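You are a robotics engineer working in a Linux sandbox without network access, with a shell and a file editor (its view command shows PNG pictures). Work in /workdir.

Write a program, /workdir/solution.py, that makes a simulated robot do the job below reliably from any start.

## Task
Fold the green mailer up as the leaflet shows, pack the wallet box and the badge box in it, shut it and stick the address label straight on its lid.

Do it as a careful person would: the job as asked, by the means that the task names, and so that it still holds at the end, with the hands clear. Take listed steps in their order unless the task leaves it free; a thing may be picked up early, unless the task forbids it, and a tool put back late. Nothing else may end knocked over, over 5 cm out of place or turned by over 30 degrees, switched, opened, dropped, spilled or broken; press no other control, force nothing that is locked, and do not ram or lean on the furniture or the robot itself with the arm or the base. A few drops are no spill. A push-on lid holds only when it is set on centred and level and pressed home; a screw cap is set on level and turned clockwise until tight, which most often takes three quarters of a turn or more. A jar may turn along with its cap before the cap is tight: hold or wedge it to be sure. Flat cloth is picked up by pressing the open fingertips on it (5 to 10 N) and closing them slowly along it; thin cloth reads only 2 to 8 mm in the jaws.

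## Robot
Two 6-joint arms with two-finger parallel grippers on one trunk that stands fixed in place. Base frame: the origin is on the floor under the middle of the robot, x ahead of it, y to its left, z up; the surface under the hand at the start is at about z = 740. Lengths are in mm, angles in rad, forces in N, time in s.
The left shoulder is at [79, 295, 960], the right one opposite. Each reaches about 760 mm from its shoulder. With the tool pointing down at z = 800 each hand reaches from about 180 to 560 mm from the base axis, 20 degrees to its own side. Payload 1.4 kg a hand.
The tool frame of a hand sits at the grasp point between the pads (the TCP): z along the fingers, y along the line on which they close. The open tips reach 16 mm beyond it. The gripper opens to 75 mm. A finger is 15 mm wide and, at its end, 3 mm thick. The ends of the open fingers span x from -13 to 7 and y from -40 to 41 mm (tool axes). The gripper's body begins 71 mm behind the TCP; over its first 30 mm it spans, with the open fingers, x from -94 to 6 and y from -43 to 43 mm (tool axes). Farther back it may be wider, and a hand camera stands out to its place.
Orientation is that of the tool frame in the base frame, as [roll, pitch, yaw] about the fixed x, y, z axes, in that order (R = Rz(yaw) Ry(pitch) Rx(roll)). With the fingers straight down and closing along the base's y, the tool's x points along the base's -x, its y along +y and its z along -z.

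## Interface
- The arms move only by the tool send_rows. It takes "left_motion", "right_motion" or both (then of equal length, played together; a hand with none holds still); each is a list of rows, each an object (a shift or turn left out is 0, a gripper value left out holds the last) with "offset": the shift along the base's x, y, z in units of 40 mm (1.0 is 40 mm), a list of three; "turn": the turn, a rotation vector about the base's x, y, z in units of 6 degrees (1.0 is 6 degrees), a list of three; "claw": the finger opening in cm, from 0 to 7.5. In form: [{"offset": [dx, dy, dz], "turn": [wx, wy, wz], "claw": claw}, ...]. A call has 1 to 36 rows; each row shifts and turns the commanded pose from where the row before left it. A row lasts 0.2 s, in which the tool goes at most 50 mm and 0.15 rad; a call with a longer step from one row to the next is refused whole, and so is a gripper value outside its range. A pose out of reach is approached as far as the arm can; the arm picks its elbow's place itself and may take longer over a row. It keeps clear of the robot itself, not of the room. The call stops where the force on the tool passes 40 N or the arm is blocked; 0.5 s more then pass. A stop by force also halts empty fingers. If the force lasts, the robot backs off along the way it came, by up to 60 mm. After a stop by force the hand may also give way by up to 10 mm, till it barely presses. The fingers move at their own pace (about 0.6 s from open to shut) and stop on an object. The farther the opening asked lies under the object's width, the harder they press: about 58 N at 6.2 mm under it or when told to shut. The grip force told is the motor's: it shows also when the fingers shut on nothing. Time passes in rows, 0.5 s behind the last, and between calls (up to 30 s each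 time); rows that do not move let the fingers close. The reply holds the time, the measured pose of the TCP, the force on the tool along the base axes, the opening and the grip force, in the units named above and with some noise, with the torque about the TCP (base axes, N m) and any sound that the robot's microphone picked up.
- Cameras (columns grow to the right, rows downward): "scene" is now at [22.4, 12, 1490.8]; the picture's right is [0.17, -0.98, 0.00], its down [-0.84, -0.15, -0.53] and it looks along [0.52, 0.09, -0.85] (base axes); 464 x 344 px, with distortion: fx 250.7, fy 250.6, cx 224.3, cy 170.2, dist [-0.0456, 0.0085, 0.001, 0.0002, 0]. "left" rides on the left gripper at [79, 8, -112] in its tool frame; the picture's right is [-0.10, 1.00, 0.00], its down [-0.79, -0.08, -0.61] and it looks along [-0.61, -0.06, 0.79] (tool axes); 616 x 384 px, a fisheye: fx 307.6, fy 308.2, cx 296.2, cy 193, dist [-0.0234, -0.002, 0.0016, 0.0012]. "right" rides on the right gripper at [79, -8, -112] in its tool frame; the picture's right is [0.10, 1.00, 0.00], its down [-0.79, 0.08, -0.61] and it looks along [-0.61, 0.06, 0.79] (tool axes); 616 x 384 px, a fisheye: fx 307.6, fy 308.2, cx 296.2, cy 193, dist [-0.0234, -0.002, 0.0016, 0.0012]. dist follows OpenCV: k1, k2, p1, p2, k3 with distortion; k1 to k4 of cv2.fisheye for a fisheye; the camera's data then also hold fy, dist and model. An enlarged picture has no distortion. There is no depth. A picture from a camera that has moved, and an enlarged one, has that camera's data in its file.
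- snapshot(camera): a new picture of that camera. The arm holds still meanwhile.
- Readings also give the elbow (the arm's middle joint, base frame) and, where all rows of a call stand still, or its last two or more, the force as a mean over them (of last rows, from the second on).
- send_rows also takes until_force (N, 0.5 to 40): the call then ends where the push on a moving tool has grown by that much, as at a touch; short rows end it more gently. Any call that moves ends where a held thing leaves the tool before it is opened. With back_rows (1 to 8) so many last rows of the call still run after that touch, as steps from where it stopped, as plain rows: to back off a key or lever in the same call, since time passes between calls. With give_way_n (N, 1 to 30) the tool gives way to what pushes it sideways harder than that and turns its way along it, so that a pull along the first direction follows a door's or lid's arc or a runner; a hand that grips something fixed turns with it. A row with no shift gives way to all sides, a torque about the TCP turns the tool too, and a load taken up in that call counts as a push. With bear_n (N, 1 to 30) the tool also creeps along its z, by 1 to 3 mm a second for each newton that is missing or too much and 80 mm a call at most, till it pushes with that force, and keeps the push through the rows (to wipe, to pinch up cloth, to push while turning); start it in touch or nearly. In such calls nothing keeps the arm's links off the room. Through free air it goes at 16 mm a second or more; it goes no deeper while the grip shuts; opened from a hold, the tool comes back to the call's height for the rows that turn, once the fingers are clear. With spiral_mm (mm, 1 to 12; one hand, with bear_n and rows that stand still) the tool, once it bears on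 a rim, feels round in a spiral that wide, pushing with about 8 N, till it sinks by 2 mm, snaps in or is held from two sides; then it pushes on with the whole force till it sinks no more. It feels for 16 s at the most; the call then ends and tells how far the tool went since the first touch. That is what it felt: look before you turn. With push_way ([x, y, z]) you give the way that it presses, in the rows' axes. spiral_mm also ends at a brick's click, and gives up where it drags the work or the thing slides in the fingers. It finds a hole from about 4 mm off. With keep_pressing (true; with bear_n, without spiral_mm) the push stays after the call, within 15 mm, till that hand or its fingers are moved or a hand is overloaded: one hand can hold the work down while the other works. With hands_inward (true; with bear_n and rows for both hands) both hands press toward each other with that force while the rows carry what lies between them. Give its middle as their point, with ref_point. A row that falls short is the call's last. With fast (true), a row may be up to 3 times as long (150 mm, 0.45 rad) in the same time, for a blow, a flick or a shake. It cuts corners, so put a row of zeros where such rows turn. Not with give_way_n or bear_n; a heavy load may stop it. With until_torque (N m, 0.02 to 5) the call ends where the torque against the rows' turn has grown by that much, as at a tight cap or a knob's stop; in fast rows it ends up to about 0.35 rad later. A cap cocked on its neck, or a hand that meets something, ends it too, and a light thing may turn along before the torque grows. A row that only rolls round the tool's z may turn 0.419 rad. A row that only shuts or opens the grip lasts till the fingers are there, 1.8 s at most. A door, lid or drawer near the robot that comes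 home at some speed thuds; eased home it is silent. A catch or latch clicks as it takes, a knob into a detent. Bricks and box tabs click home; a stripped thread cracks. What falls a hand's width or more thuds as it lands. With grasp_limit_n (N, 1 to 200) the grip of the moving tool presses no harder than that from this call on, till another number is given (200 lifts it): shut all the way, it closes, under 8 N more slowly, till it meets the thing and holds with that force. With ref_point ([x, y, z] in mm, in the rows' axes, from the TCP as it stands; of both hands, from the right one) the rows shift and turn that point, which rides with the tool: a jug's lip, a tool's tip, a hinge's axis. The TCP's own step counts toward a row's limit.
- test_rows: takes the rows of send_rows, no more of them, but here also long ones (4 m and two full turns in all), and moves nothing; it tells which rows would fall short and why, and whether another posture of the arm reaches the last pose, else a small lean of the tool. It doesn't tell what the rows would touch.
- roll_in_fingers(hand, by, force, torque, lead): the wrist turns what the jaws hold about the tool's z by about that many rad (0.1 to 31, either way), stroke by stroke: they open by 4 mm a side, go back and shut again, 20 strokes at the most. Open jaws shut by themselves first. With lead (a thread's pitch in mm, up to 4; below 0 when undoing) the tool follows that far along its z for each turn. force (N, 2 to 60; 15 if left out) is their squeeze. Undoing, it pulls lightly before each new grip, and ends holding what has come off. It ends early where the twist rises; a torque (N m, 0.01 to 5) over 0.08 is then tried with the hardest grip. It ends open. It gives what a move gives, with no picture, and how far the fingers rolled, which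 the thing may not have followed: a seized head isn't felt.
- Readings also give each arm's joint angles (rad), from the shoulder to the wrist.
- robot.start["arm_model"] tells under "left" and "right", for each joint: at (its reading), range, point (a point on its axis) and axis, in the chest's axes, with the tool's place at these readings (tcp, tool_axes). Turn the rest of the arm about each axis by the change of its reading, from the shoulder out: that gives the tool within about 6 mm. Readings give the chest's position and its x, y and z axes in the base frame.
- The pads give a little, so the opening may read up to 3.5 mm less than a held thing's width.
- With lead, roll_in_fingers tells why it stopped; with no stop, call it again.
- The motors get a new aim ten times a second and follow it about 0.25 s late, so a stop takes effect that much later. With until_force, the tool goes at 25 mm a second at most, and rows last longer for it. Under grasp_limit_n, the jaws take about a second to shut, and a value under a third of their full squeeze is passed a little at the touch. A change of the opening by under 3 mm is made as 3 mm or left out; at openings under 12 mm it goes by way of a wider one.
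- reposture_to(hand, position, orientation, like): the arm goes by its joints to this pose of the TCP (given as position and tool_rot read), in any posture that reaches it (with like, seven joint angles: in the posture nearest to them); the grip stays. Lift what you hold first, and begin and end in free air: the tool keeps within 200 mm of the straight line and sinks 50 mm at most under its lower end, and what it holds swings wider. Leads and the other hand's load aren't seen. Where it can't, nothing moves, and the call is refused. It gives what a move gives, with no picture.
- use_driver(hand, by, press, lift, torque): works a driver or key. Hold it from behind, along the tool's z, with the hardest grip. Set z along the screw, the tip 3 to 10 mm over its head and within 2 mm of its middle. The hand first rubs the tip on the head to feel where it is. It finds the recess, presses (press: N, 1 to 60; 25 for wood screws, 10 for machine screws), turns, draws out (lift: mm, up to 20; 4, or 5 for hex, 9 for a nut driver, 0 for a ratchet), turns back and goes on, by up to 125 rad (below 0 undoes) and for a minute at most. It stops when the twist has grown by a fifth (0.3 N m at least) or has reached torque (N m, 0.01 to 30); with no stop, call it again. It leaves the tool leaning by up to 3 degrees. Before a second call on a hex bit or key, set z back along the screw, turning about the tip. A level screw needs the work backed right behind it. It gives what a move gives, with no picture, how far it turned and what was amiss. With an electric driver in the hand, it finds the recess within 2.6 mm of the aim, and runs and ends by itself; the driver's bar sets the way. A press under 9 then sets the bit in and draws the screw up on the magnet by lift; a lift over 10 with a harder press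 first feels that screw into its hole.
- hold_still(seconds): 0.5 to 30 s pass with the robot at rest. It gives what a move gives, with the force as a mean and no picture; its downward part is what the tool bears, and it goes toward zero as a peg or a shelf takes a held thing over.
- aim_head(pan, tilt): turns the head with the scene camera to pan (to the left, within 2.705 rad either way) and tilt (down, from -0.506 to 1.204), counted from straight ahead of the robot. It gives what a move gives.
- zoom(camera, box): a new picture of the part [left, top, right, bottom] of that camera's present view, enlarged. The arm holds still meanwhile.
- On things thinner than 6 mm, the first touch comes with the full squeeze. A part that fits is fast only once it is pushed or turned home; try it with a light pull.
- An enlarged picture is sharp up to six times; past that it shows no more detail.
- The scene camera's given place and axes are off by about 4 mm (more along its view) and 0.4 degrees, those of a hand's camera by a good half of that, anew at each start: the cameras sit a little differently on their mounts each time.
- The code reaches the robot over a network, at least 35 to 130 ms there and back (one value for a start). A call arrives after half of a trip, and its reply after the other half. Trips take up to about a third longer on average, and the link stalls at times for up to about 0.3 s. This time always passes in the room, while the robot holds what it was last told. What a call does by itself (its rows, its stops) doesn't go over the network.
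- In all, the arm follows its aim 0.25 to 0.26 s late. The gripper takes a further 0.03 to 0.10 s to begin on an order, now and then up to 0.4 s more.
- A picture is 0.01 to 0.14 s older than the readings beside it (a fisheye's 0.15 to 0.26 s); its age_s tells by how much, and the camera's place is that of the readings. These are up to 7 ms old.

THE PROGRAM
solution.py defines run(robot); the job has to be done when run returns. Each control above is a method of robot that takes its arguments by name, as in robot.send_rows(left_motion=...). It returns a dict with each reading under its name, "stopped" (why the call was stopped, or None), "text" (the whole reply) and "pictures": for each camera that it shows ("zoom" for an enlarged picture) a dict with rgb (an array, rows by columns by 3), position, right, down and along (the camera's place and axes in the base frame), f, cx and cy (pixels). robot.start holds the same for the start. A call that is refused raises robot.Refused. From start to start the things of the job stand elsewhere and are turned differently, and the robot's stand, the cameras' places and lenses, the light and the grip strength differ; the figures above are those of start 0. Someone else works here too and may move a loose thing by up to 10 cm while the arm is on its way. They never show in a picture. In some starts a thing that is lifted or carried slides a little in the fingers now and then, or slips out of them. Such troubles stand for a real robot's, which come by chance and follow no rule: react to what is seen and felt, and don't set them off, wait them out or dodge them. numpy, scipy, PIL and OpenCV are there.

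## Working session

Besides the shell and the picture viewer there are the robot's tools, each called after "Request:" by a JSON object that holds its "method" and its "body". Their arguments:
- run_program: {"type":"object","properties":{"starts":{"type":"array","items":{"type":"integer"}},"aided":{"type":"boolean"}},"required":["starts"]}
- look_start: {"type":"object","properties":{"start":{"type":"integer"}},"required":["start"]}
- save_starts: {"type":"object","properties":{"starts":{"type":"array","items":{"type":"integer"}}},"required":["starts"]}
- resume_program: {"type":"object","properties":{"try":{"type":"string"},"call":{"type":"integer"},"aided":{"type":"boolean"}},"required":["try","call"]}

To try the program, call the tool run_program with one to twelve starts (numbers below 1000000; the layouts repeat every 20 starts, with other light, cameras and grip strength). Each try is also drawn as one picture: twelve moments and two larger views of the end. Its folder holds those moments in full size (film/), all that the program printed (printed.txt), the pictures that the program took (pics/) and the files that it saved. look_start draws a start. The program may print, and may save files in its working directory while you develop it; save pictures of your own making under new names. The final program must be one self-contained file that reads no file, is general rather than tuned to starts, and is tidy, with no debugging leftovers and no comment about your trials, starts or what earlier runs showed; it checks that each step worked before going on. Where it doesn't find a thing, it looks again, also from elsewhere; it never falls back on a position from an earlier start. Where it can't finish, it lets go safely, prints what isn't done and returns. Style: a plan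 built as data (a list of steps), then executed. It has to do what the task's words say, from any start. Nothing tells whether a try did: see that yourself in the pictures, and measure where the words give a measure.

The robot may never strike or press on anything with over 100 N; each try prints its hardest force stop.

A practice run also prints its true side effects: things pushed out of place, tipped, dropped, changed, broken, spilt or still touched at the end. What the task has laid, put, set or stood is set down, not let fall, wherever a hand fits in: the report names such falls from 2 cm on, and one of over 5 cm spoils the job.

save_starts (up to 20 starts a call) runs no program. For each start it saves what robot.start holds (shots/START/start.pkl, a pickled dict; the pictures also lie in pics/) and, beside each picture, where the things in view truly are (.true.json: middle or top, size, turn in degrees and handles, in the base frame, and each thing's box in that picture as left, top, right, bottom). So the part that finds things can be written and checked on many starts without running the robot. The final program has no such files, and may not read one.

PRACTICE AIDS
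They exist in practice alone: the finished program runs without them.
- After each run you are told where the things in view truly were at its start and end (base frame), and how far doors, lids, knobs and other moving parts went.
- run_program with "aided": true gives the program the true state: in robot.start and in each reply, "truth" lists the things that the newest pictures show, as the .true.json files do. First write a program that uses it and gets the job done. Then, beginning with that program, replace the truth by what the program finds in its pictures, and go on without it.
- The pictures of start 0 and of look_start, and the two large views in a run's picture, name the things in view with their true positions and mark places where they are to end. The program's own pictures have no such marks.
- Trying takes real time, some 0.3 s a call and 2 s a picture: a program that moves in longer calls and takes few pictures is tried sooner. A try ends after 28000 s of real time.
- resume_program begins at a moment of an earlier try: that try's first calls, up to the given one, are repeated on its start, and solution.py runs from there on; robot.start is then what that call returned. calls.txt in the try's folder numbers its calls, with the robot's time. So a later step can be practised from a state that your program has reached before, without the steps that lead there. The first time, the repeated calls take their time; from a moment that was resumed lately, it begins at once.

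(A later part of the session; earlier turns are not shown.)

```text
truly, at the start (base frame, mm): green mailer middle [290.0, 157.0, 741.0], turned -114.0 degrees; wallet box middle [346.0, 336.0, 752.0], turned -107.0 degrees; green mailer inside top [294.0, 156.0, 743.0], turned -114.0 degrees; badge box middle [511.0, 352.0, 748.0], turned -122.0 degrees; address label middle [512.0, -269.0, 815.0], turned -122.0 degrees; green mailer left inner wall middle [361.0, 320.0, 741.0], turned to -0.0 degrees (shut 90.0, open 0.0); green mailer left wall top middle [349.0, 291.0, 741.0], turned to -0.0 degrees (shut 90.0, open 0.0); green mailer left outer wall middle [335.0, 261.0, 741.0], turned to -0.0 degrees (shut 90.0, open 0.0); green mailer left front ear middle [258.0, 283.0, 742.0], turned to -0.0 degrees (shut 90.0, open 0.0); green mailer right wall top middle [231.0, 24.0, 741.0], turned to 0.0 degrees (shut 90.0, open 0.0); green mailer right inner wall middle [219.0, -6.0, 741.0], turned to 0.0 degrees (shut 90.0, open 0.0); green mailer right back ear middle [322.0, 31.0, 741.0], turned to 0.0 degrees (shut 90.0, open 0.0); green mailer right outer wall middle [245.0, 54.0, 741.0], turned to 0.0 degrees (shut 90.0, open 0.0); green mailer left back ear middle [404.0, 219.0, 741.0], turned to 0.0 degrees (shut 90.0, open 0.0); green mailer right lid wing middle [400.0, 7.0, 741.0], turned to 0.0 degrees (shut 90.0, open 0.0); green mailer right front ear middle [176.0, 95.0, 742.0], turned to -0.0 degrees (shut 90.0, open 0.0)
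truly, at the end (base frame, mm): address label middle [422.0, -18.0, 800.0], turned -91.0 degrees; hanger bar middle [375.0, -696.0, 746.0], turned 180.0 degrees; label feeder middle [546.0, -291.0, 777.0], turned -122.0 degrees; green mailer left wall top middle [430.0, 82.0, 800.0], turned to 94.1 degrees (shut 90.0, open 0.0); green mailer right wall top middle [422.0, -78.0, 800.0], turned to 94.2 degrees (shut 90.0, open 0.0); green mailer left outer wall middle [430.0, 86.0, 771.0], turned to 89.6 degrees (shut 90.0, open 0.0)
truly, parts that move: green mailer left inner wall turns from 90 (shut) to 0 (open) degrees: -0 at the start, -0.8 to 110.3 on the way, 85.2 at the end; green mailer left wall top turns from 90 (shut) to 0 (open) degrees: -0 at the start, -0.4 to 98.6 on the way, 94.1 at the end; green mailer left outer wall turns from 90 (shut) to 0 (open) degrees: -0 at the start, -1 to 92.3 on the way, 89.6 at the end; green mailer left front ear turns from 90 (shut) to 0 (open) degrees: -0 at the start, -16 to 131.7 on the way, 89.4 at the end; green mailer right wall top turns from 90 (shut) to 0 (open) degrees: 0 at the start, -0.4 to 98.3 on the way, 94.2 at the end; green mailer right inner wall turns from 90 (shut) to 0 (open) degrees: 0 at the start, -0.8 to 99.1 on the way, 85.1 at the end; green mailer right back ear turns from 90 (shut) to 0 (open) degrees: 0 at the start, -4.2 to 147 on the way, 89.5 at the end; green mailer right outer wall turns from 90 (shut) to 0 (open) degrees: 0 at the start, -0.2 to 90.4 on the way, 89.6 at the end
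Trying to fold the left back ear in: a move was stopped in row 16 (left hand): the force on the tool passed its limit at 40 N (the readings are from after the stop); the commanded pose is now the measured one.
Trying to pack the wallet box: the wallet box isn't where it was.
The mailer is packed, shut and labelled.

start 904: the program ran to its end; ended at 2429 s after 701 calls; force stops 0; side effects: none; picture: runs/123_start904/film.png
truly, at the start (base frame, mm): green mailer middle [284.0, 62.0, 742.0], turned -70.0 degrees; wallet box middle [232.0, 290.0, 751.0], turned -177.0 degrees; green mailer inside top [287.0, 64.0, 743.0], turned -70.0 degrees; badge box middle [345.0, 283.0, 748.0], turned -5.0 degrees; address label middle [368.0, -330.0, 815.0], turned -119.0 degrees; green mailer right front ear middle [244.0, -61.0, 742.0], turned to -0.0 degrees (shut 90.0, open 0.0); green mailer left back ear middle [323.0, 186.0, 741.0], turned to 0.0 degrees (shut 90.0, open 0.0); green mailer right outer wall middle [322.0, -44.0, 742.0], turned to -0.0 degrees (shut 90.0, open 0.0); green mailer right wall top middle [334.0, -75.0, 742.0], turned to -0.0 degrees (shut 90.0, open 0.0); green mailer left lid wing middle [403.0, 205.0, 741.0], turned to 0.0 degrees (shut 90.0, open 0.0); green mailer right inner wall middle [345.0, -105.0, 742.0], turned to -0.0 degrees (shut 90.0, open 0.0); green mailer left outer wall middle [245.0, 168.0, 742.0], turned to 0.0 degrees (shut 90.0, open 0.0); green mailer left wall top middle [234.0, 199.0, 742.0], turned to -0.0 degrees (shut 90.0, open 0.0); green mailer left inner wall middle [223.0, 229.0, 742.0], turned to -0.0 degrees (shut 90.0, open 0.0); green mailer front wall middle [208.0,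 35.0, 742.0], turned to -0.0 degrees (shut 90.0, open 0.0); green mailer back wall middle [360.0, 90.0, 741.0], turned to 0.0 degrees (shut 90.0, open 0.0)
truly, at the end (base frame, mm): address label middle [413.0, -13.0, 800.0], turned -93.0 degrees; label feeder middle [403.0, -350.0, 777.0], turned -119.0 degrees; hanger bar middle [375.0, -746.0, 746.0], turned 180.0 degrees; green mailer left wall top middle [417.0, 83.0, 800.0], turned to 92.6 degrees (shut 90.0, open 0.0); green mailer right wall top middle [413.0, -77.0, 801.0], turned to 86.7 degrees (shut 90.0, open 0.0); green mailer left outer wall middle [417.0, 86.0, 771.0], turned to 89.5 degrees (shut 90.0, open 0.0)
truly, parts that move: green mailer right front ear turns from 90 (shut) to 0 (open) degrees: -0 at the start, -8.7 to 148.1 on the way, 89.4 at the end; green mailer left back ear turns from 90 (shut) to 0 (open) degrees: 0 at the start, 0 to 130.4 on the way, 89.5 at the end; green mailer right outer wall turns from 90 (shut) to 0 (open) degrees: -0 at the start, -0.2 to 90.4 on the way, 89.5 at the end; green mailer right wall top turns from 90 (shut) to 0 (open) degrees: -0 at the start, -0.9 to 98.5 on the way, 86.7 at the end; green mailer left lid wing turns from 90 (shut) to 0 (open) degrees: 0 at the start, -27.2 to 157 on the way, 93.8 at the end; green mailer right inner wall turns from 90 (shut) to 0 (open) degrees: -0 at the start, -0.8 to 108.9 on the way, 92.6 at the end; green mailer left outer wall turns from 90 (shut) to 0 (open) degrees: 0 at the start, -0.6 to 94.2 on the way, 89.5 at the end; green mailer left wall top turns from 90 (shut) to 0 (open) degrees: -0 at the start, -0.3 to 94.3 on the way, 92.6 at the end
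The mailer is packed, shut and labelled.

start 905: the program ran to its end; ended at 2068 s after 579 calls; force stops 0; side effects: none; picture: runs/123_start905/film.png
truly, at the start (base frame, mm): green mailer middle [334.0, 62.0, 741.0], turned -57.0 degrees; wallet box middle [323.0, 293.0, 749.0], turned 141.0 degrees; green mailer inside top [338.0, 64.0, 743.0], turned -57.0 degrees; badge box middle [627.0, 306.0, 748.0], turned -71.0 degrees; address label middle [329.0, -351.0, 815.0], turned -79.0 degrees; green mailer left back ear middle [346.0, 191.0, 741.0], turned to 0.0 degrees (shut 90.0, open 0.0); green mailer left lid wing middle [420.0, 227.0, 741.0], turned to 0.0 degrees (shut 90.0, open 0.0); green mailer left wall top middle [256.0, 185.0, 741.0], turned to -0.0 degrees (shut 90.0, open 0.0); green mailer left outer wall middle [274.0, 158.0, 741.0], turned to -0.0 degrees (shut 90.0, open 0.0); green mailer left inner wall middle [239.0, 212.0, 741.0], turned to -0.0 degrees (shut 90.0, open 0.0); green mailer lid middle [470.0, 149.0, 741.0], turned to -0.0 degrees (shut 90.0, open 0.0); green mailer back wall middle [403.0, 106.0, 741.0], turned to -0.0 degrees (shut 90.0, open 0.0); green mailer right front ear middle [322.0, -67.0, 741.0], turned to -0.0 degrees (shut 90.0, open 0.0); green mailer front wall middle [266.0, 19.0, 741.0], turned to 0.0 degrees (shut 90.0, open 0.0); green mailer tuck flap middle [533.0, 189.0, 741.0], turned to -0.0 degrees (shut 90.0, open 0.0); green mailer right outer wall middle [395.0, -33.0, 741.0], turned to -0.0 degrees (shut 90.0, open 0.0)
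truly, at the end (base frame, mm): address label middle [416.0, -19.0, 800.0], turned -90.0 degrees; label feeder middle [368.0, -343.0, 777.0], turned -80.0 degrees; hanger bar middle [425.0, -746.0, 746.0], turned 180.0 degrees; green mailer left wall top middle [412.0, 86.0, 800.0], turned to 92.9 degrees (shut 90.0, open 0.0); green mailer left outer wall middle [412.0, 89.0, 771.0], turned to 89.5 degrees (shut 90.0, open 0.0); green mailer right wall top middle [417.0, -75.0, 800.0], turned to 94.6 degrees (shut 90.0, open 0.0); green mailer left inner wall middle [413.0, 82.0, 771.0], turned to 86.4 degrees (shut 90.0, open 0.0); green mailer left lid wing middle [414.0, 77.0, 777.0], turned to 92.0 degrees (shut 90.0, open 0.0)
truly, parts that move: green mailer left back ear turns from 90 (shut) to 0 (open) degrees: 0 at the start, -7.9 to 131.9 on the way, 89.5 at the end; green mailer left lid wing turns from 90 (shut) to 0 (open) degrees: 0 at the start, -30.7 to 159.7 on the way, 92 at the end; green mailer left wall top turns from 90 (shut) to 0 (open) degrees: -0 at the start, -0.4 to 98 on the way, 92.9 at the end; green mailer left outer wall turns from 90 (shut) to 0 (open) degrees: -0 at the start, -0.1 to 90.4 on the way, 89.5 at the end; green mailer left inner wall turns from 90 (shut) to 0 (open) degrees: -0 at the start, -0.5 to 108.8 on the way, 86.4 at the end; green mailer lid turns from 90 (shut) to 0 (open) degrees: -0 at the start, -1.4 to 91.5 on the way, 91.2 at the end; green mailer back wall turns from 90 (shut) to 0 (open) degrees: -0 at the start, -0 to 92.8 on the way, 91.2 at the end; green mailer right front ear turns from 90 (shut) to 0 (open) degrees: -0 at the start, -6 to 141.3 on the way, 89.4 at the end
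The mailer is packed, shut and labelled.

start 906: the program ran to its end; ended at 2142 s after 592 calls; force stops 0; side effects: none; picture: runs/123_start906/film.png
truly, at the start (base frame, mm): green mailer middle [367.0, -3.0, 741.0], turned -54.0 degrees; wallet box middle [578.0, 182.0, 751.0], turned -16.0 degrees; green mailer inside top [370.0, -1.0, 743.0], turned -54.0 degrees; badge box middle [296.0, 269.0, 748.0], turned -9.0 degrees; address label middle [499.0, -291.0, 815.0], turned -106.0 degrees; green mailer left wall top middle [282.0, 115.0, 742.0], turned to -0.0 degrees (shut 90.0, open 0.0); green mailer right front ear middle [363.0, -133.0, 741.0], turned to -0.0 degrees (shut 90.0, open 0.0); green mailer left inner wall middle [263.0, 141.0, 742.0], turned to -0.0 degrees (shut 90.0, open 0.0); green mailer front wall middle [302.0, -50.0, 741.0], turned to 0.0 degrees (shut 90.0, open 0.0); green mailer left outer wall middle [301.0, 88.0, 741.0], turned to 0.0 degrees (shut 90.0, open 0.0); green mailer left back ear middle [371.0, 127.0, 741.0], turned to 0.0 degrees (shut 90.0, open 0.0); green mailer right outer wall middle [434.0, -94.0, 741.0], turned to -0.0 degrees (shut 90.0, open 0.0); green mailer left front ear middle [243.0, 33.0, 741.0], turned to -0.0 degrees (shut 90.0, open 0.0); green mailer right wall top middle [453.0, -121.0, 742.0], turned to -0.0 degrees (shut 90.0, open 0.0); green mailer left lid wing middle [442.0, 167.0, 742.0], turned to 0.0 degrees (shut 90.0, open 0.0); green mailer right inner wall middle [472.0, -147.0, 741.0], turned to -0.0 degrees (shut 90.0, open 0.0)
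truly, at the end (base frame, mm): green mailer middle [362.0, 33.0, 741.0], turned -79.0 degrees; wallet box middle [376.0, 34.0, 752.0], turned -79.0 degrees; green mailer inside top [366.0, 34.0, 743.0], turned -79.0 degrees; badge box middle [383.0, 27.0, 769.0], turned -79.0 degrees; address label middle [499.0, -291.0, 815.0], turned -106.0 degrees; label feeder middle [538.0, -302.0, 777.0], turned -106.0 degrees; green mailer left lid wing middle [360.0, 105.0, 839.0], turned to 92.8 degrees (shut 90.0, open 0.0); green mailer left wall top middle [346.0, 111.0, 800.0], turned to 94.0 degrees (shut 90.0, open 0.0); green mailer left outer wall middle [346.0, 115.0, 771.0], turned to 89.6 degrees (shut 90.0, open 0.0); green mailer left inner wall middle [347.0, 108.0, 771.0], turned to 85.3 degrees (shut 90.0, open 0.0); green mailer tuck flap middle [349.0, 30.0, 888.0], turned to 78.1 degrees (shut 90.0, open 0.0)
truly, parts that move: green mailer left wall top turns from 90 (shut) to 0 (open) degrees: -0 at the start, -0.2 to 95.1 on the way, 94 at the end; green mailer right front ear turns from 90 (shut) to 0 (open) degrees: -0 at the start, -24.5 to 146.2 on the way, 89.4 at the end; green mailer left inner wall turns from 90 (shut) to 0 (open) degrees: -0 at the start, -0.9 to 102.2 on the way, 85.3 at the end; green mailer front wall turns from 90 (shut) to 0 (open) degrees: 0 at the start, 0 to 141.5 on the way, 90.5 at the end; green mailer left outer wall turns from 90 (shut) to 0 (open) degrees: 0 at the start, -0.4 to 92.6 on the way, 89.6 at the end; green mailer left back ear turns from 90 (shut) to 0 (open) degrees: 0 at the start, -1.4 to 126.6 on the way, 89.4 at the end; green mailer right outer wall turns from 90 (shut) to 0 (open) degrees: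 -0 at the start, -0.3 to 90.4 on the way, 89.6 at the end; green mailer left front ear turns from 90 (shut) to 0 (open) degrees: -0 at the start, -29.6 to 125.9 on the way, 89.4 at the end
Trying to fold the right wing: there is no room to hold the mailer down.
Stopped, as 4 tries to bend the lid down have failed. Not done: fold the flap; fold the flap; fold the left wing; fold the right wing; bend the lid down; fold the flap again; tuck the flap in; press the lid home; lay the label on the lid; smooth the label down; bend the lid down; fold the flap again; tuck the flap in; press the lid home.

start 907: the program ran to its end; ended at 2262 s after 603 calls; force stops 0; side effects: none; picture: runs/123_start907/film.png
truly, at the start (base frame, mm): green mailer middle [311.0, 195.0, 741.0], turned -82.0 degrees; wallet box middle [584.0, 301.0, 751.0], turned -42.0 degrees; green mailer inside top [315.0, 196.0, 743.0], turned -82.0 degrees; badge box middle [470.0, 484.0, 748.0], turned 48.0 degrees; address label middle [529.0, -138.0, 815.0], turned -94.0 degrees; green mailer left inner wall middle [285.0, 371.0, 742.0], turned to -0.0 degrees (shut 90.0, open 0.0); green mailer left wall top middle [290.0, 340.0, 741.0], turned to -0.0 degrees (shut 90.0, open 0.0); green mailer right inner wall middle [337.0, 19.0, 742.0], turned to -0.0 degrees (shut 90.0, open 0.0); green mailer right wall top middle [332.0, 51.0, 742.0], turned to -0.0 degrees (shut 90.0, open 0.0); green mailer right front ear middle [247.0, 82.0, 741.0], turned to -0.0 degrees (shut 90.0, open 0.0); green mailer right outer wall middle [327.0, 83.0, 742.0], turned to -0.0 degrees (shut 90.0, open 0.0); green mailer left outer wall middle [295.0, 307.0, 741.0], turned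 to 0.0 degrees (shut 90.0, open 0.0); green mailer left back ear middle [375.0, 308.0, 741.0], turned to 0.0 degrees (shut 90.0, open 0.0); green mailer left front ear middle [217.0, 285.0, 741.0], turned to 0.0 degrees (shut 90.0, open 0.0); green mailer right back ear middle [404.0, 105.0, 742.0], turned to -0.0 degrees (shut 90.0, open 0.0); green mailer left lid wing middle [456.0, 311.0, 741.0], turned to 0.0 degrees (shut 90.0, open 0.0)
truly, at the end (base frame, mm): address label middle [413.0, -17.0, 800.0], turned -92.0 degrees; hanger bar middle [425.0, -646.0, 746.0], turned 180.0 degrees; green mailer left wall top middle [414.0, 84.0, 800.0], turned to 93.4 degrees (shut 90.0, open 0.0); green mailer right wall top middle [411.0, -76.0, 800.0], turned to 94.4 degrees (shut 90.0, open 0.0); green mailer left outer wall middle [415.0, 88.0, 771.0], turned to 89.5 degrees (shut 90.0, open 0.0)
truly, parts that move: green mailer left inner wall turns from 90 (shut) to 0 (open) degrees: -0 at the start, -1 to 99.3 on the way, 85.9 at the end; green mailer left wall top turns from 90 (shut) to 0 (open) degrees: -0 at the start, -0.5 to 98.9 on the way, 93.4 at the end; green mailer right inner wall turns from 90 (shut) to 0 (open) degrees: -0 at the start, -0.1 to 99 on the way, 84.9 at the end; green mailer right wall top turns from 90 (shut) to 0 (open) degrees: -0 at the start, -0.3 to 98.4 on the way, 94.4 at the end; green mailer right front ear turns from 90 (shut) to 0 (open) degrees: -0 at the start, -19.9 to 144.6 on the way, 89.4 at the end; green mailer right outer wall turns from 90 (shut) to 0 (open) degrees: -0 at the start, -0.2 to 90.4 on the way, 89.6 at the end; green mailer left outer wall turns from 90 (shut) to 0 (open) degrees: 0 at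 the start, -0.8 to 92.1 on the way, 89.5 at the end; green mailer left back ear turns from 90 (shut) to 0 (open) degrees: 0 at the start, -0.1 to 132.6 on the way, 89.5 at the end
The mailer is packed, shut and labelled.

start 908: the program ran to its end; ended at 2277 s after 631 calls; force stops 0; side effects: none; picture: runs/123_start908/film.png
truly, at the start (base frame, mm): green mailer middle [450.0, 162.0, 741.0], turned -56.0 degrees; wallet box middle [477.0, 414.0, 749.0], turned 73.0 degrees; green mailer inside top [453.0, 164.0, 743.0], turned -56.0 degrees; badge box middle [601.0, 297.0, 751.0], turned 120.0 degrees; address label middle [551.0, -137.0, 815.0], turned -67.0 degrees; green mailer front wall middle [383.0, 117.0, 742.0], turned to -0.0 degrees (shut 90.0, open 0.0); green mailer left inner wall middle [350.0, 310.0, 741.0], turned to 0.0 degrees (shut 90.0, open 0.0); green mailer right front ear middle [441.0, 33.0, 742.0], turned to -0.0 degrees (shut 90.0, open 0.0); green mailer left front ear middle [326.0, 203.0, 741.0], turned to -0.0 degrees (shut 90.0, open 0.0); green mailer left wall top middle [368.0, 283.0, 741.0], turned to 0.0 degrees (shut 90.0, open 0.0); green mailer left outer wall middle [387.0, 256.0, 741.0], turned to 0.0 degrees (shut 90.0, open 0.0); green mailer left back ear middle [458.0, 292.0, 741.0], turned to 0.0 degrees (shut 90.0, open 0.0); green mailer right outer wall middle [513.0, 69.0, 741.0], turned to -0.0 degrees (shut 90.0, open 0.0); green mailer right wall top middle [531.0, 41.0, 741.0], turned to -0.0 degrees (shut 90.0, open 0.0); green mailer right inner wall middle [549.0, 15.0, 741.0], turned to -0.0 degrees (shut 90.0, open 0.0); green mailer back wall middle [517.0, 208.0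, 741.0], turned to -0.0 degrees (shut 90.0, open 0.0)
truly, at the end (base frame, mm): green mailer middle [420.0, 8.0, 741.0], turned -93.0 degrees; address label middle [419.0, -16.0, 806.0], turned -92.0 degrees; hanger bar middle [475.0, -646.0, 746.0], turned 180.0 degrees; green mailer left wall top middle [424.0, 88.0, 800.0], turned to 93.6 degrees (shut 90.0, open 0.0); green mailer right wall top middle [416.0, -73.0, 800.0], turned to 93.9 degrees (shut 90.0, open 0.0); green mailer left outer wall middle [424.0, 91.0, 771.0], turned to 89.5 degrees (shut 90.0, open 0.0)
truly, parts that move: green mailer front wall turns from 90 (shut) to 0 (open) degrees: -0 at the start, -0 to 140.2 on the way, 89.3 at the end; green mailer left inner wall turns from 90 (shut) to 0 (open) degrees: 0 at the start, -0.4 to 100.4 on the way, 85.7 at the end; green mailer right front ear turns from 90 (shut) to 0 (open) degrees: -0 at the start, -30.6 to 137.6 on the way, 89.4 at the end; green mailer left front ear turns from 90 (shut) to 0 (open) degrees: -0 at the start, -7.6 to 127.6 on the way, 89.4 at the end; green mailer left wall top turns from 90 (shut) to 0 (open) degrees: 0 at the start, -0.6 to 98.3 on the way, 93.6 at the end; green mailer left outer wall turns from 90 (shut) to 0 (open) degrees: 0 at the start, -0.2 to 91.6 on the way, 89.5 at the end; green mailer left back ear turns from 90 (shut) to 0 (open) degrees: 0 at the start, -1.5 to 129.7 on the way, 89.5 at the end; green mailer right outer wall turns from 90 (shut) to 0 (open) degrees: -0 at the start, -0.1 to 90.4 on the way, 89.5 at the end
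Trying to bend the lid down: a wing stands on its side wall.
Trying to bend the lid down: a wing stands on its side wall.
The mailer is packed, shut and labelled.

start 909: the program ran to its end; ended at 2600 s after 721 calls; force stops 0; side effects: none; picture: runs/123_start909/film.png
truly, at the start (base frame, mm): green mailer middle [286.0, 32.0, 742.0], turned -118.0 degrees; wallet box middle [440.0, 195.0, 751.0], turned -117.0 degrees; green mailer inside top [290.0, 31.0, 743.0], turned -118.0 degrees; badge box middle [556.0, 253.0, 748.0], turned -90.0 degrees; address label middle [446.0, -307.0, 815.0], turned -52.0 degrees; green mailer right back ear middle [308.0, -95.0, 741.0], turned to 0.0 degrees (shut 90.0, open 0.0); green mailer right lid wing middle [384.0, -126.0, 742.0], turned to 0.0 degrees (shut 90.0, open 0.0); green mailer right outer wall middle [233.0, -67.0, 742.0], turned to -0.0 degrees (shut 90.0, open 0.0); green mailer right wall top middle [217.0, -96.0, 742.0], turned to -0.0 degrees (shut 90.0, open 0.0); green mailer right inner wall middle [202.0, -124.0, 742.0], turned to -0.0 degrees (shut 90.0, open 0.0); green mailer back wall middle [358.0, -6.0, 741.0], turned to 0.0 degrees (shut 90.0, open 0.0); green mailer lid middle [428.0, -44.0, 742.0], turned to -0.0 degrees (shut 90.0, open 0.0); green mailer right front ear middle [168.0, -20.0, 742.0], turned to -0.0 degrees (shut 90.0, open 0.0); green mailer tuck flap middle [494.0, -79.0, 742.0], turned to -0.0 degrees (shut 90.0, open 0.0); green mailer front wall middle [215.0, 71.0, 742.0], turned to -0.0 degrees (shut 90.0, open 0.0); green mailer left back ear middle [405.0, 85.0, 741.0], turned to 0.0 degrees (shut 90.0, open 0.0)
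truly, at the end (base frame, mm): green mailer middle [414.0, -3.0, 741.0], turned -107.0 degrees; address label middle [407.0, -22.0, 821.0], turned -104.0 degrees; label feeder middle [478.0, -282.0, 777.0], turned -52.0 degrees; hanger bar middle [375.0, -746.0, 746.0], turned 180.0 degrees; green mailer right wall top middle [391.0, -80.0, 800.0], turned to 94.2 degrees (shut 90.0, open 0.0); green mailer right outer wall middle [390.0, -83.0, 771.0], turned to 89.6 degrees (shut 90.0, open 0.0); green mailer right lid wing middle [390.0, -69.0, 797.0], turned to 94.6 degrees (shut 90.0, open 0.0); green mailer right front ear middle [363.0, -72.0, 770.0], turned to 89.4 degrees (shut 90.0, open 0.0); green mailer left wall top middle [437.0, 74.0, 800.0], turned to 93.3 degrees (shut 90.0, open 0.0); green mailer right inner wall middle [392.0, -76.0, 771.0], turned to 85.1 degrees (shut 90.0, open 0.0)
truly, parts that move: green mailer right back ear turns from 90 (shut) to 0 (open) degrees: 0 at the start, -1.4 to 149.4 on the way, 89.5 at the end; green mailer right lid wing turns from 90 (shut) to 0 (open) degrees: 0 at the start, -1.2 to 158.3 on the way, 94.6 at the end; green mailer right outer wall turns from 90 (shut) to 0 (open) degrees: -0 at the start, -1.6 to 90.4 on the way, 89.6 at the end; green mailer right wall top turns from 90 (shut) to 0 (open) degrees: -0 at the start, -0.4 to 99.1 on the way, 94.2 at the end; green mailer right inner wall turns from 90 (shut) to 0 (open) degrees: -0 at the start, -0.9 to 98.1 on the way, 85.1 at the end; green mailer back wall turns from 90 (shut) to 0 (open) degrees: 0 at the start, 0 to 92.8 on the way, 91.1 at the end; green mailer lid turns from 90 (shut) to 0 (open) degrees: -0 at the start, -2.4 to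 91.5 on the way, 69.9 at the end; green mailer right front ear turns from 90 (shut) to 0 (open) degrees: -0 at the start, -31.7 to 143.9 on the way, 89.4 at the end
The mailer is packed, shut and labelled.

start 910: the program ran to its end; ended at 2157 s after 612 calls; force stops 1, the hardest at 40 N; side effects: none; picture: runs/123_start910/film.png
truly, at the start (base frame, mm): green mailer middle [395.0, 98.0, 741.0], turned -80.0 degrees; wallet box middle [462.0, 361.0, 749.0], turned -114.0 degrees; green mailer inside top [399.0, 99.0, 743.0], turned -80.0 degrees; badge box middle [577.0, 192.0, 751.0], turned 124.0 degrees; address label middle [536.0, -343.0, 815.0], turned -79.0 degrees; green mailer right front ear middle [334.0, -16.0, 742.0], turned to -0.0 degrees (shut 90.0, open 0.0); green mailer left front ear middle [299.0, 186.0, 741.0], turned to -0.0 degrees (shut 90.0, open 0.0); green mailer left wall top middle [370.0, 242.0, 741.0], turned to -0.0 degrees (shut 90.0, open 0.0); green mailer left inner wall middle [364.0, 274.0, 741.0], turned to -0.0 degrees (shut 90.0, open 0.0); green mailer left outer wall middle [375.0, 210.0, 741.0], turned to 0.0 degrees (shut 90.0, open 0.0); green mailer front wall middle [315.0, 84.0, 742.0], turned to -0.0 degrees (shut 90.0, open 0.0); green mailer right wall top middle [420.0, -45.0, 742.0], turned to -0.0 degrees (shut 90.0, open 0.0); green mailer right outer wall middle [414.0, -13.0, 742.0], turned to -0.0 degrees (shut 90.0, open 0.0); green mailer right inner wall middle [425.0, -77.0, 742.0], turned to -0.0 degrees (shut 90.0, open 0.0); green mailer left back ear middle [455.0, 213.0, 741.0], turned to 0.0 degrees (shut 90.0, open 0.0); green mailer right back ear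 middle [491.0, 11.0, 741.0], turned to 0.0 degrees (shut 90.0, open 0.0)
truly, at the end (base frame, mm): address label middle [408.0, -17.0, 800.0], turned -98.0 degrees; label feeder middle [575.0, -335.0, 777.0], turned -79.0 degrees; hanger bar middle [475.0, -746.0, 746.0], turned 180.0 degrees; green mailer left wall top middle [424.0, 80.0, 800.0], turned to 93.5 degrees (shut 90.0, open 0.0); green mailer right wall top middle [405.0, -79.0, 800.0], turned to 94.6 degrees (shut 90.0, open 0.0)
truly, parts that move: green mailer right front ear turns from 90 (shut) to 0 (open) degrees: -0 at the start, -16.5 to 142.6 on the way, 89.4 at the end; green mailer left front ear turns from 90 (shut) to 0 (open) degrees: -0 at the start, -17.6 to 125.7 on the way, 89.4 at the end; green mailer left wall top turns from 90 (shut) to 0 (open) degrees: -0 at the start, -0.4 to 95.5 on the way, 93.5 at the end; green mailer left inner wall turns from 90 (shut) to 0 (open) degrees: -0 at the start, -0.2 to 105.7 on the way, 85.8 at the end; green mailer left outer wall turns from 90 (shut) to 0 (open) degrees: 0 at the start, -0.5 to 93.7 on the way, 89.5 at the end; green mailer front wall turns from 90 (shut) to 0 (open) degrees: -0 at the start, -0 to 133.8 on the way, 89.3 at the end; green mailer right wall top turns from 90 (shut) to 0 (open) degrees: -0 at the start, -1.5 to 98.3 on the way, 94.6 at the end; green mailer right outer wall turns from 90 (shut) to 0 (open) degrees: -0 at the start, -2.6 to 90.4 on the way, 89.6 at the end
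Trying to crease the right inner wall: a move was stopped in row 9 (right hand): the force on the tool passed its limit at 40 N (the readings are from after the stop); the commanded pose is now the measured one.
Trying to fold the flap: the fingertip has slid off the flap.
The mailer is packed, shut and labelled.

start 911: the program ran to its end; ended at 2041 s after 563 calls; force stops 0; side effects: none; picture: runs/123_start911/film.png
truly, at the start (base frame, mm): green mailer middle [314.0, 54.0, 741.0], turned -83.0 degrees; wallet box middle [419.0, 272.0, 749.0], turned 104.0 degrees; green mailer inside top [318.0, 55.0, 743.0], turned -83.0 degrees; badge box middle [516.0, 305.0, 748.0], turned -37.0 degrees; address label middle [551.0, -385.0, 815.0], turned -122.0 degrees; green mailer right front ear middle [248.0, -57.0, 741.0], turned to -0.0 degrees (shut 90.0, open 0.0); green mailer right outer wall middle [328.0, -58.0, 741.0], turned to -0.0 degrees (shut 90.0, open 0.0); green mailer left inner wall middle [292.0, 231.0, 741.0], turned to -0.0 degrees (shut 90.0, open 0.0); green mailer right wall top middle [332.0, -91.0, 741.0], turned to -0.0 degrees (shut 90.0, open 0.0); green mailer left wall top middle [296.0, 199.0, 741.0], turned to -0.0 degrees (shut 90.0, open 0.0); green mailer left back ear middle [381.0, 166.0, 741.0], turned to 0.0 degrees (shut 90.0, open 0.0); green mailer front wall middle [234.0, 44.0, 741.0], turned to 0.0 degrees (shut 90.0, open 0.0); green mailer right inner wall middle [336.0, -122.0, 741.0], turned to -0.0 degrees (shut 90.0, open 0.0); green mailer left outer wall middle [300.0, 166.0, 741.0], turned to -0.0 degrees (shut 90.0, open 0.0); green mailer left lid wing middle [462.0, 167.0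, 741.0], turned to 0.0 degrees (shut 90.0, open 0.0); green mailer right back ear middle [406.0, -38.0, 741.0], turned to 0.0 degrees (shut 90.0, open 0.0)
truly, at the end (base frame, mm): address label middle [405.0, -14.0, 800.0], turned -93.0 degrees; label feeder middle [585.0, -406.0, 777.0], turned -122.0 degrees; green mailer left wall top middle [409.0, 86.0, 800.0], turned to 94.1 degrees (shut 90.0, open 0.0); green mailer left outer wall middle [409.0, 89.0, 771.0], turned to 89.6 degrees (shut 90.0, open 0.0); green mailer right wall top middle [403.0, -74.0, 800.0], turned to 94.7 degrees (shut 90.0, open 0.0)
truly, parts that move: green mailer right front ear turns from 90 (shut) to 0 (open) degrees: -0 at the start, -21 to 147.5 on the way, 89.4 at the end; green mailer right outer wall turns from 90 (shut) to 0 (open) degrees: -0 at the start, -1.7 to 90 on the way, 89.6 at the end; green mailer left inner wall turns from 90 (shut) to 0 (open) degrees: -0 at the start, -0.3 to 107.3 on the way, 85.2 at the end; green mailer right wall top turns from 90 (shut) to 0 (open) degrees: -0 at the start, -0.4 to 98.4 on the way, 94.7 at the end; green mailer left wall top turns from 90 (shut) to 0 (open) degrees: -0 at the start, -0.6 to 97.7 on the way, 94.1 at the end; green mailer left back ear turns from 90 (shut) to 0 (open) degrees: 0 at the start, -5.1 to 130.1 on the way, 89.5 at the end; green mailer front wall turns from 90 (shut) to 0 (open) degrees: 0 at the start, 0 to 139.1 on the way, 89.3 at the end; green mailer right inner wall turns from 90 (shut) to 0 (open) degrees: -0 at the start, -0.3 to 99.9 on the way, 84.6 at the end
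The mailer is packed, shut and labelled.
```

```bash
cd /workdir; ls runs | grep '^123' ; ls runs/123_start909; cat runs/123_start909/printed.txt; wc -l dev/*.py
```

```text
123_start900
123_start901
123_start902
123_start903
123_start904
123_start905
123_start906
123_start907
123_start908
123_start909
123_start910
123_start911
calls.txt
film
film.png
pics
printed.txt
solution.py
The mailer is packed, shut and labelled.
   497 dev/a_core.py
   378 dev/a_core_v1.py
   156 dev/b_blank.py
   201 dev/c_model.py
   160 dev/c_sight.py
    88 dev/c_things.py
    42 dev/cal_dev.py
   217 dev/d_hands.py
   247 dev/d_look.py
    56 dev/dbg.py
    24 dev/e1.py
    33 dev/e10.py
    37 dev/e11.py
    14 dev/e12.py
    40 dev/e13.py
    29 dev/e14.py
     7 dev/e15.py
     8 dev/e16.py
    25 dev/e17.py
     9 dev/e18.py
    20 dev/e19.py
    34 dev/e2.py
    13 dev/e20.py
    17 dev/e21.py
     8 dev/e22.py
     3 dev/e23.py
    25 dev/e24.py
    12 dev/e25.py
    11 dev/e26.py
    25 dev/e27.py
    19 dev/e28.py
    11 dev/e29.py
    27 dev/e3.py
     5 dev/e30.py
    10 dev/e31.py
     7 dev/e32.py
     5 dev/e33.py
    15 dev/e34.py
    16 dev/e35.py
    19 dev/e36.py
    22 dev/e37.py
    23 dev/e38.py
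    51 dev/e4.py
     1 dev/e40.py
    42 dev/e41.py
    51 dev/e42.py
    38 dev/e43.py
    50 dev/e44.py
     6 dev/e45.py
     7 dev/e46.py
    30 dev/e5.py
    36 dev/e6.py
    34 dev/e7.py
    25 dev/e8.py
    24 dev/e9.py
   399 dev/e_fold.py
   152 dev/e_move.py
   270 dev/f_pack.py
   158 dev/g_label.py
   153 dev/h_plan.py
    29 dev/kin0.py
    55 dev/lib0.py
    66 dev/old_bear.py
    13 dev/old_clamp.py
   130 dev/x_dev.py
    27 dev/x_help.py
  4462 total
```

```bash
cd /workdir; cat dev/h_plan.py
```

```text
# ---------------------------------------------------------------- the plan

class Step(NamedTuple):
    """Something to do: the act with its arguments, and how to see and to tell that it is done.

    done gets the hands and the number of tries made; without it, a step is done once its act has gone through.
    creases are those that the act may change, place (x, y, yaw) is where the mailer lies best for it,
    and see lists the looks that follow it, besides that at the mailer."""
    what: str
    act: tuple
    done: object = None
    creases: tuple = ()
    place: tuple = None
    see: tuple = ()
    tries: int = 4


def folded(least, relent=0):
    """The check that one of some creases is folded as far as given; each try lowers the demand by some degrees."""
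    return lambda hands, tries: any(hands.mailer.angles[name] >= angle - relent * tries
                                    for name, angle in least.items())


def edge_lifted(side):
    """The check that a finger can get under a side's outer edge, or that its wall is up already."""
    def check(hands, tries):
        height = hands.mailer.at(f"{side} inner wall", WAY[side] * 206, 0)[2] - TABLE
        return height >= 10 - 3.5 * tries or hands.mailer.angles[f"{side} outer wall"] >= 15
    return check


def parked(name):
    return lambda hands, tries: parking(hands, name, hands.things[name].frame[:3, 3]) < 25 * (1 + tries)


def packed(name):
    return lambda hands, tries: name not in hands.things


def latched(wall):
    return lambda hands, tries: wall in hands.latched


def ready_to_tuck(hands, tries):
    lid, flap = hands.mailer.angles["lid"], hands.mailer.angles["flap"]
    return lid >= 62 or (lid <= 50 + 3 * tries and flap >= 57 - 2 * tries)


def pressed_home(hands, tries):
    return tries > 0 and hands.mailer.angles["lid"] >= 86


def label_on_lid(hands, tries):
    return hands.stuck is not None


def make_plan():
    """The steps in groups. Within a group, a step that has come undone is done again."""
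    middle, ears = (410, 10, -90), [f"{side} {end} ear" for side in SIDES for end in ("front", "back")]
    plan = [
        [Step("find the things and where the hands truly are", (survey,))],
        [Step(f"slide the {name} aside", (park, name), parked(name), see=(find_boxes,)) for name in GOODS],
        [Step("crease the front wall", (lift_edge, "front wall", (-30, 30, -45, 45), 45),
              folded({"front wall": 18}, 1), ("front wall",), (365, 20, -80)),
         Step("crease the left wing", (lift_edge, "left wing", (14,), 40),
              folded({"left wing": 15, "back wall": 30}, 1), ("left wing",), (365, 20, -80)),
         Step("stand the back wall up", (swing_wall, "back wall"),
              folded({"back wall": 76}, 3), ("back wall", "lid", "left wing", "right wing"), (380, 20, -80))],
        [Step("stand the front wall up", (swing_wall, "front wall"),
              folded({"front wall": 82}, 3), ("front wall", "left front ear", "right front ear"), (420, 15, -100))],
        [Step(f"fold the {ear} in", (fold_ear, *ear.split()[:2]), folded({ear: 72}, 3), (ear,), (395, 10, -90))
         for ear in ears]]
    # The first inner wall has to slip in between walls that are pressed inward, so it is bent more than the second.
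    for side, roll in zip(SIDES, (34, 30)):
        outer, _, inner = walls = tuple(side_walls(side))
        plan.append([
            Step(f"crease the {inner}", (lift_edge, inner, (25, -25), roll, 0.5), edge_lifted(side),
                 (inner,), middle),
            *(Step(f"tip the {end} wall upright", (tip_wall, end),
                   folded({f"{end} wall": least}, 4), (f"{end} wall",), middle)
              for end, least in (("back", 75), ("front", 80)) if side == "left"),
            Step(f"close the {side} side", (close_side, side), latched(outer), walls + tuple(ears), middle)])
    plan += [[Step(f"pack the {name}", (pack, name), packed(name), (), (385, 10, -90),
                   (partial(look_for_box, name=name),))] for name in GOODS]
    bend = Step("bend the lid down", (bend_lid,), folded({"lid": 29}, 0.5), ("lid",), middle, (look_at_lid,))
    tuck = Step("tuck the flap in", (tuck_lid,), folded({"lid": 62}), ("lid",), middle, (look_at_lid,))
    press = Step("press the lid home", (press_lid,), pressed_home, ("lid",), middle, (look_at_lid,))
    lay = Step("lay the label on the lid", (lay_label,), label_on_lid, ("lid",), middle, (look_for_label,))
    smooth = Step("smooth the label down", (smooth_label,), None, ("lid",), middle, (look_for_label, look_at_lid))
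    refold = Step("fold the flap again", (refold_flap,), ready_to_tuck, ("lid",), middle, (look_at_lid,))
    tabs = [Step(f"fold the {tab}", (fold_tab, side, tab), done, (tab, "lid"), middle) for side, tab, done in (
        ("right", "flap", None), ("right", "flap", folded({"flap": 26, "lid": 27})),
        *((side, f"{side} wing", folded({f"{side} wing": 89, "lid": 29}, 2)) for side in SIDES))]
    return plan + [[*tabs, bend, refold, tuck, press],
                   [lay, smooth, bend, refold, tuck, press._replace(done=folded({"lid": 86}))]]


def survey(hands):
    hands.rig.move({side: [Mark(hands.home(side), 0)] * 2 for side in SIDES})
    find_blank(hands)
    calibrate(hands)
    find_label(hands)
    find_boxes(hands)


def attempt(hands, step):
    """Try a step once and look at what came of it. Tells whether its act went through."""
    before, through = hands.mailer, True
    try:
        for _ in range(4):
            if step.place is None or hands.pinch or not make_room(hands, step.place, *step.act):
                break
            hands.clear()
            look(hands)
        before = hands.mailer
        step.act[0](hands, *step.act[1:])
    except Trouble as trouble:
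        print(f"Trying to {step.what}: {trouble}.")
        through = False
    hands.clear(upset=not through)
    if before is not None:
        look(hands, before, step.creases)
    for see in step.see:
        see(hands)
    return through


def execute(hands, plan):
    """Work the groups off, taking each from the plan when all its steps are done."""
    while plan:
        tries, through = dict.fromkeys((step.what for step in plan[0]), 0), set()
        while step := next((step for step in plan[0] if not (
                step.done(hands, tries[step.what]) if step.done else step.what in through)), None):
            if tries[step.what] == step.tries:
                raise Trouble(f"{step.tries} tries to {step.what} have failed")
            for arm in hands.arms.values():
                arm.shunned = arm.shunned if tries[step.what] else []
            tries[step.what] += 1
            if attempt(hands, step):
                through.add(step.what)
        del plan[0]


def run(robot):
    hands, plan = Hands(Rig(robot)), make_plan()
    try:
        execute(hands, plan)
        print("The mailer is packed, shut and labelled.")
    except (Trouble, robot.Refused) as trouble:
        hands.clear(upset=True)
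        print(f"Stopped, as {trouble}. Not done: {'; '.join(step.what for group in plan for step in group)}.")
```

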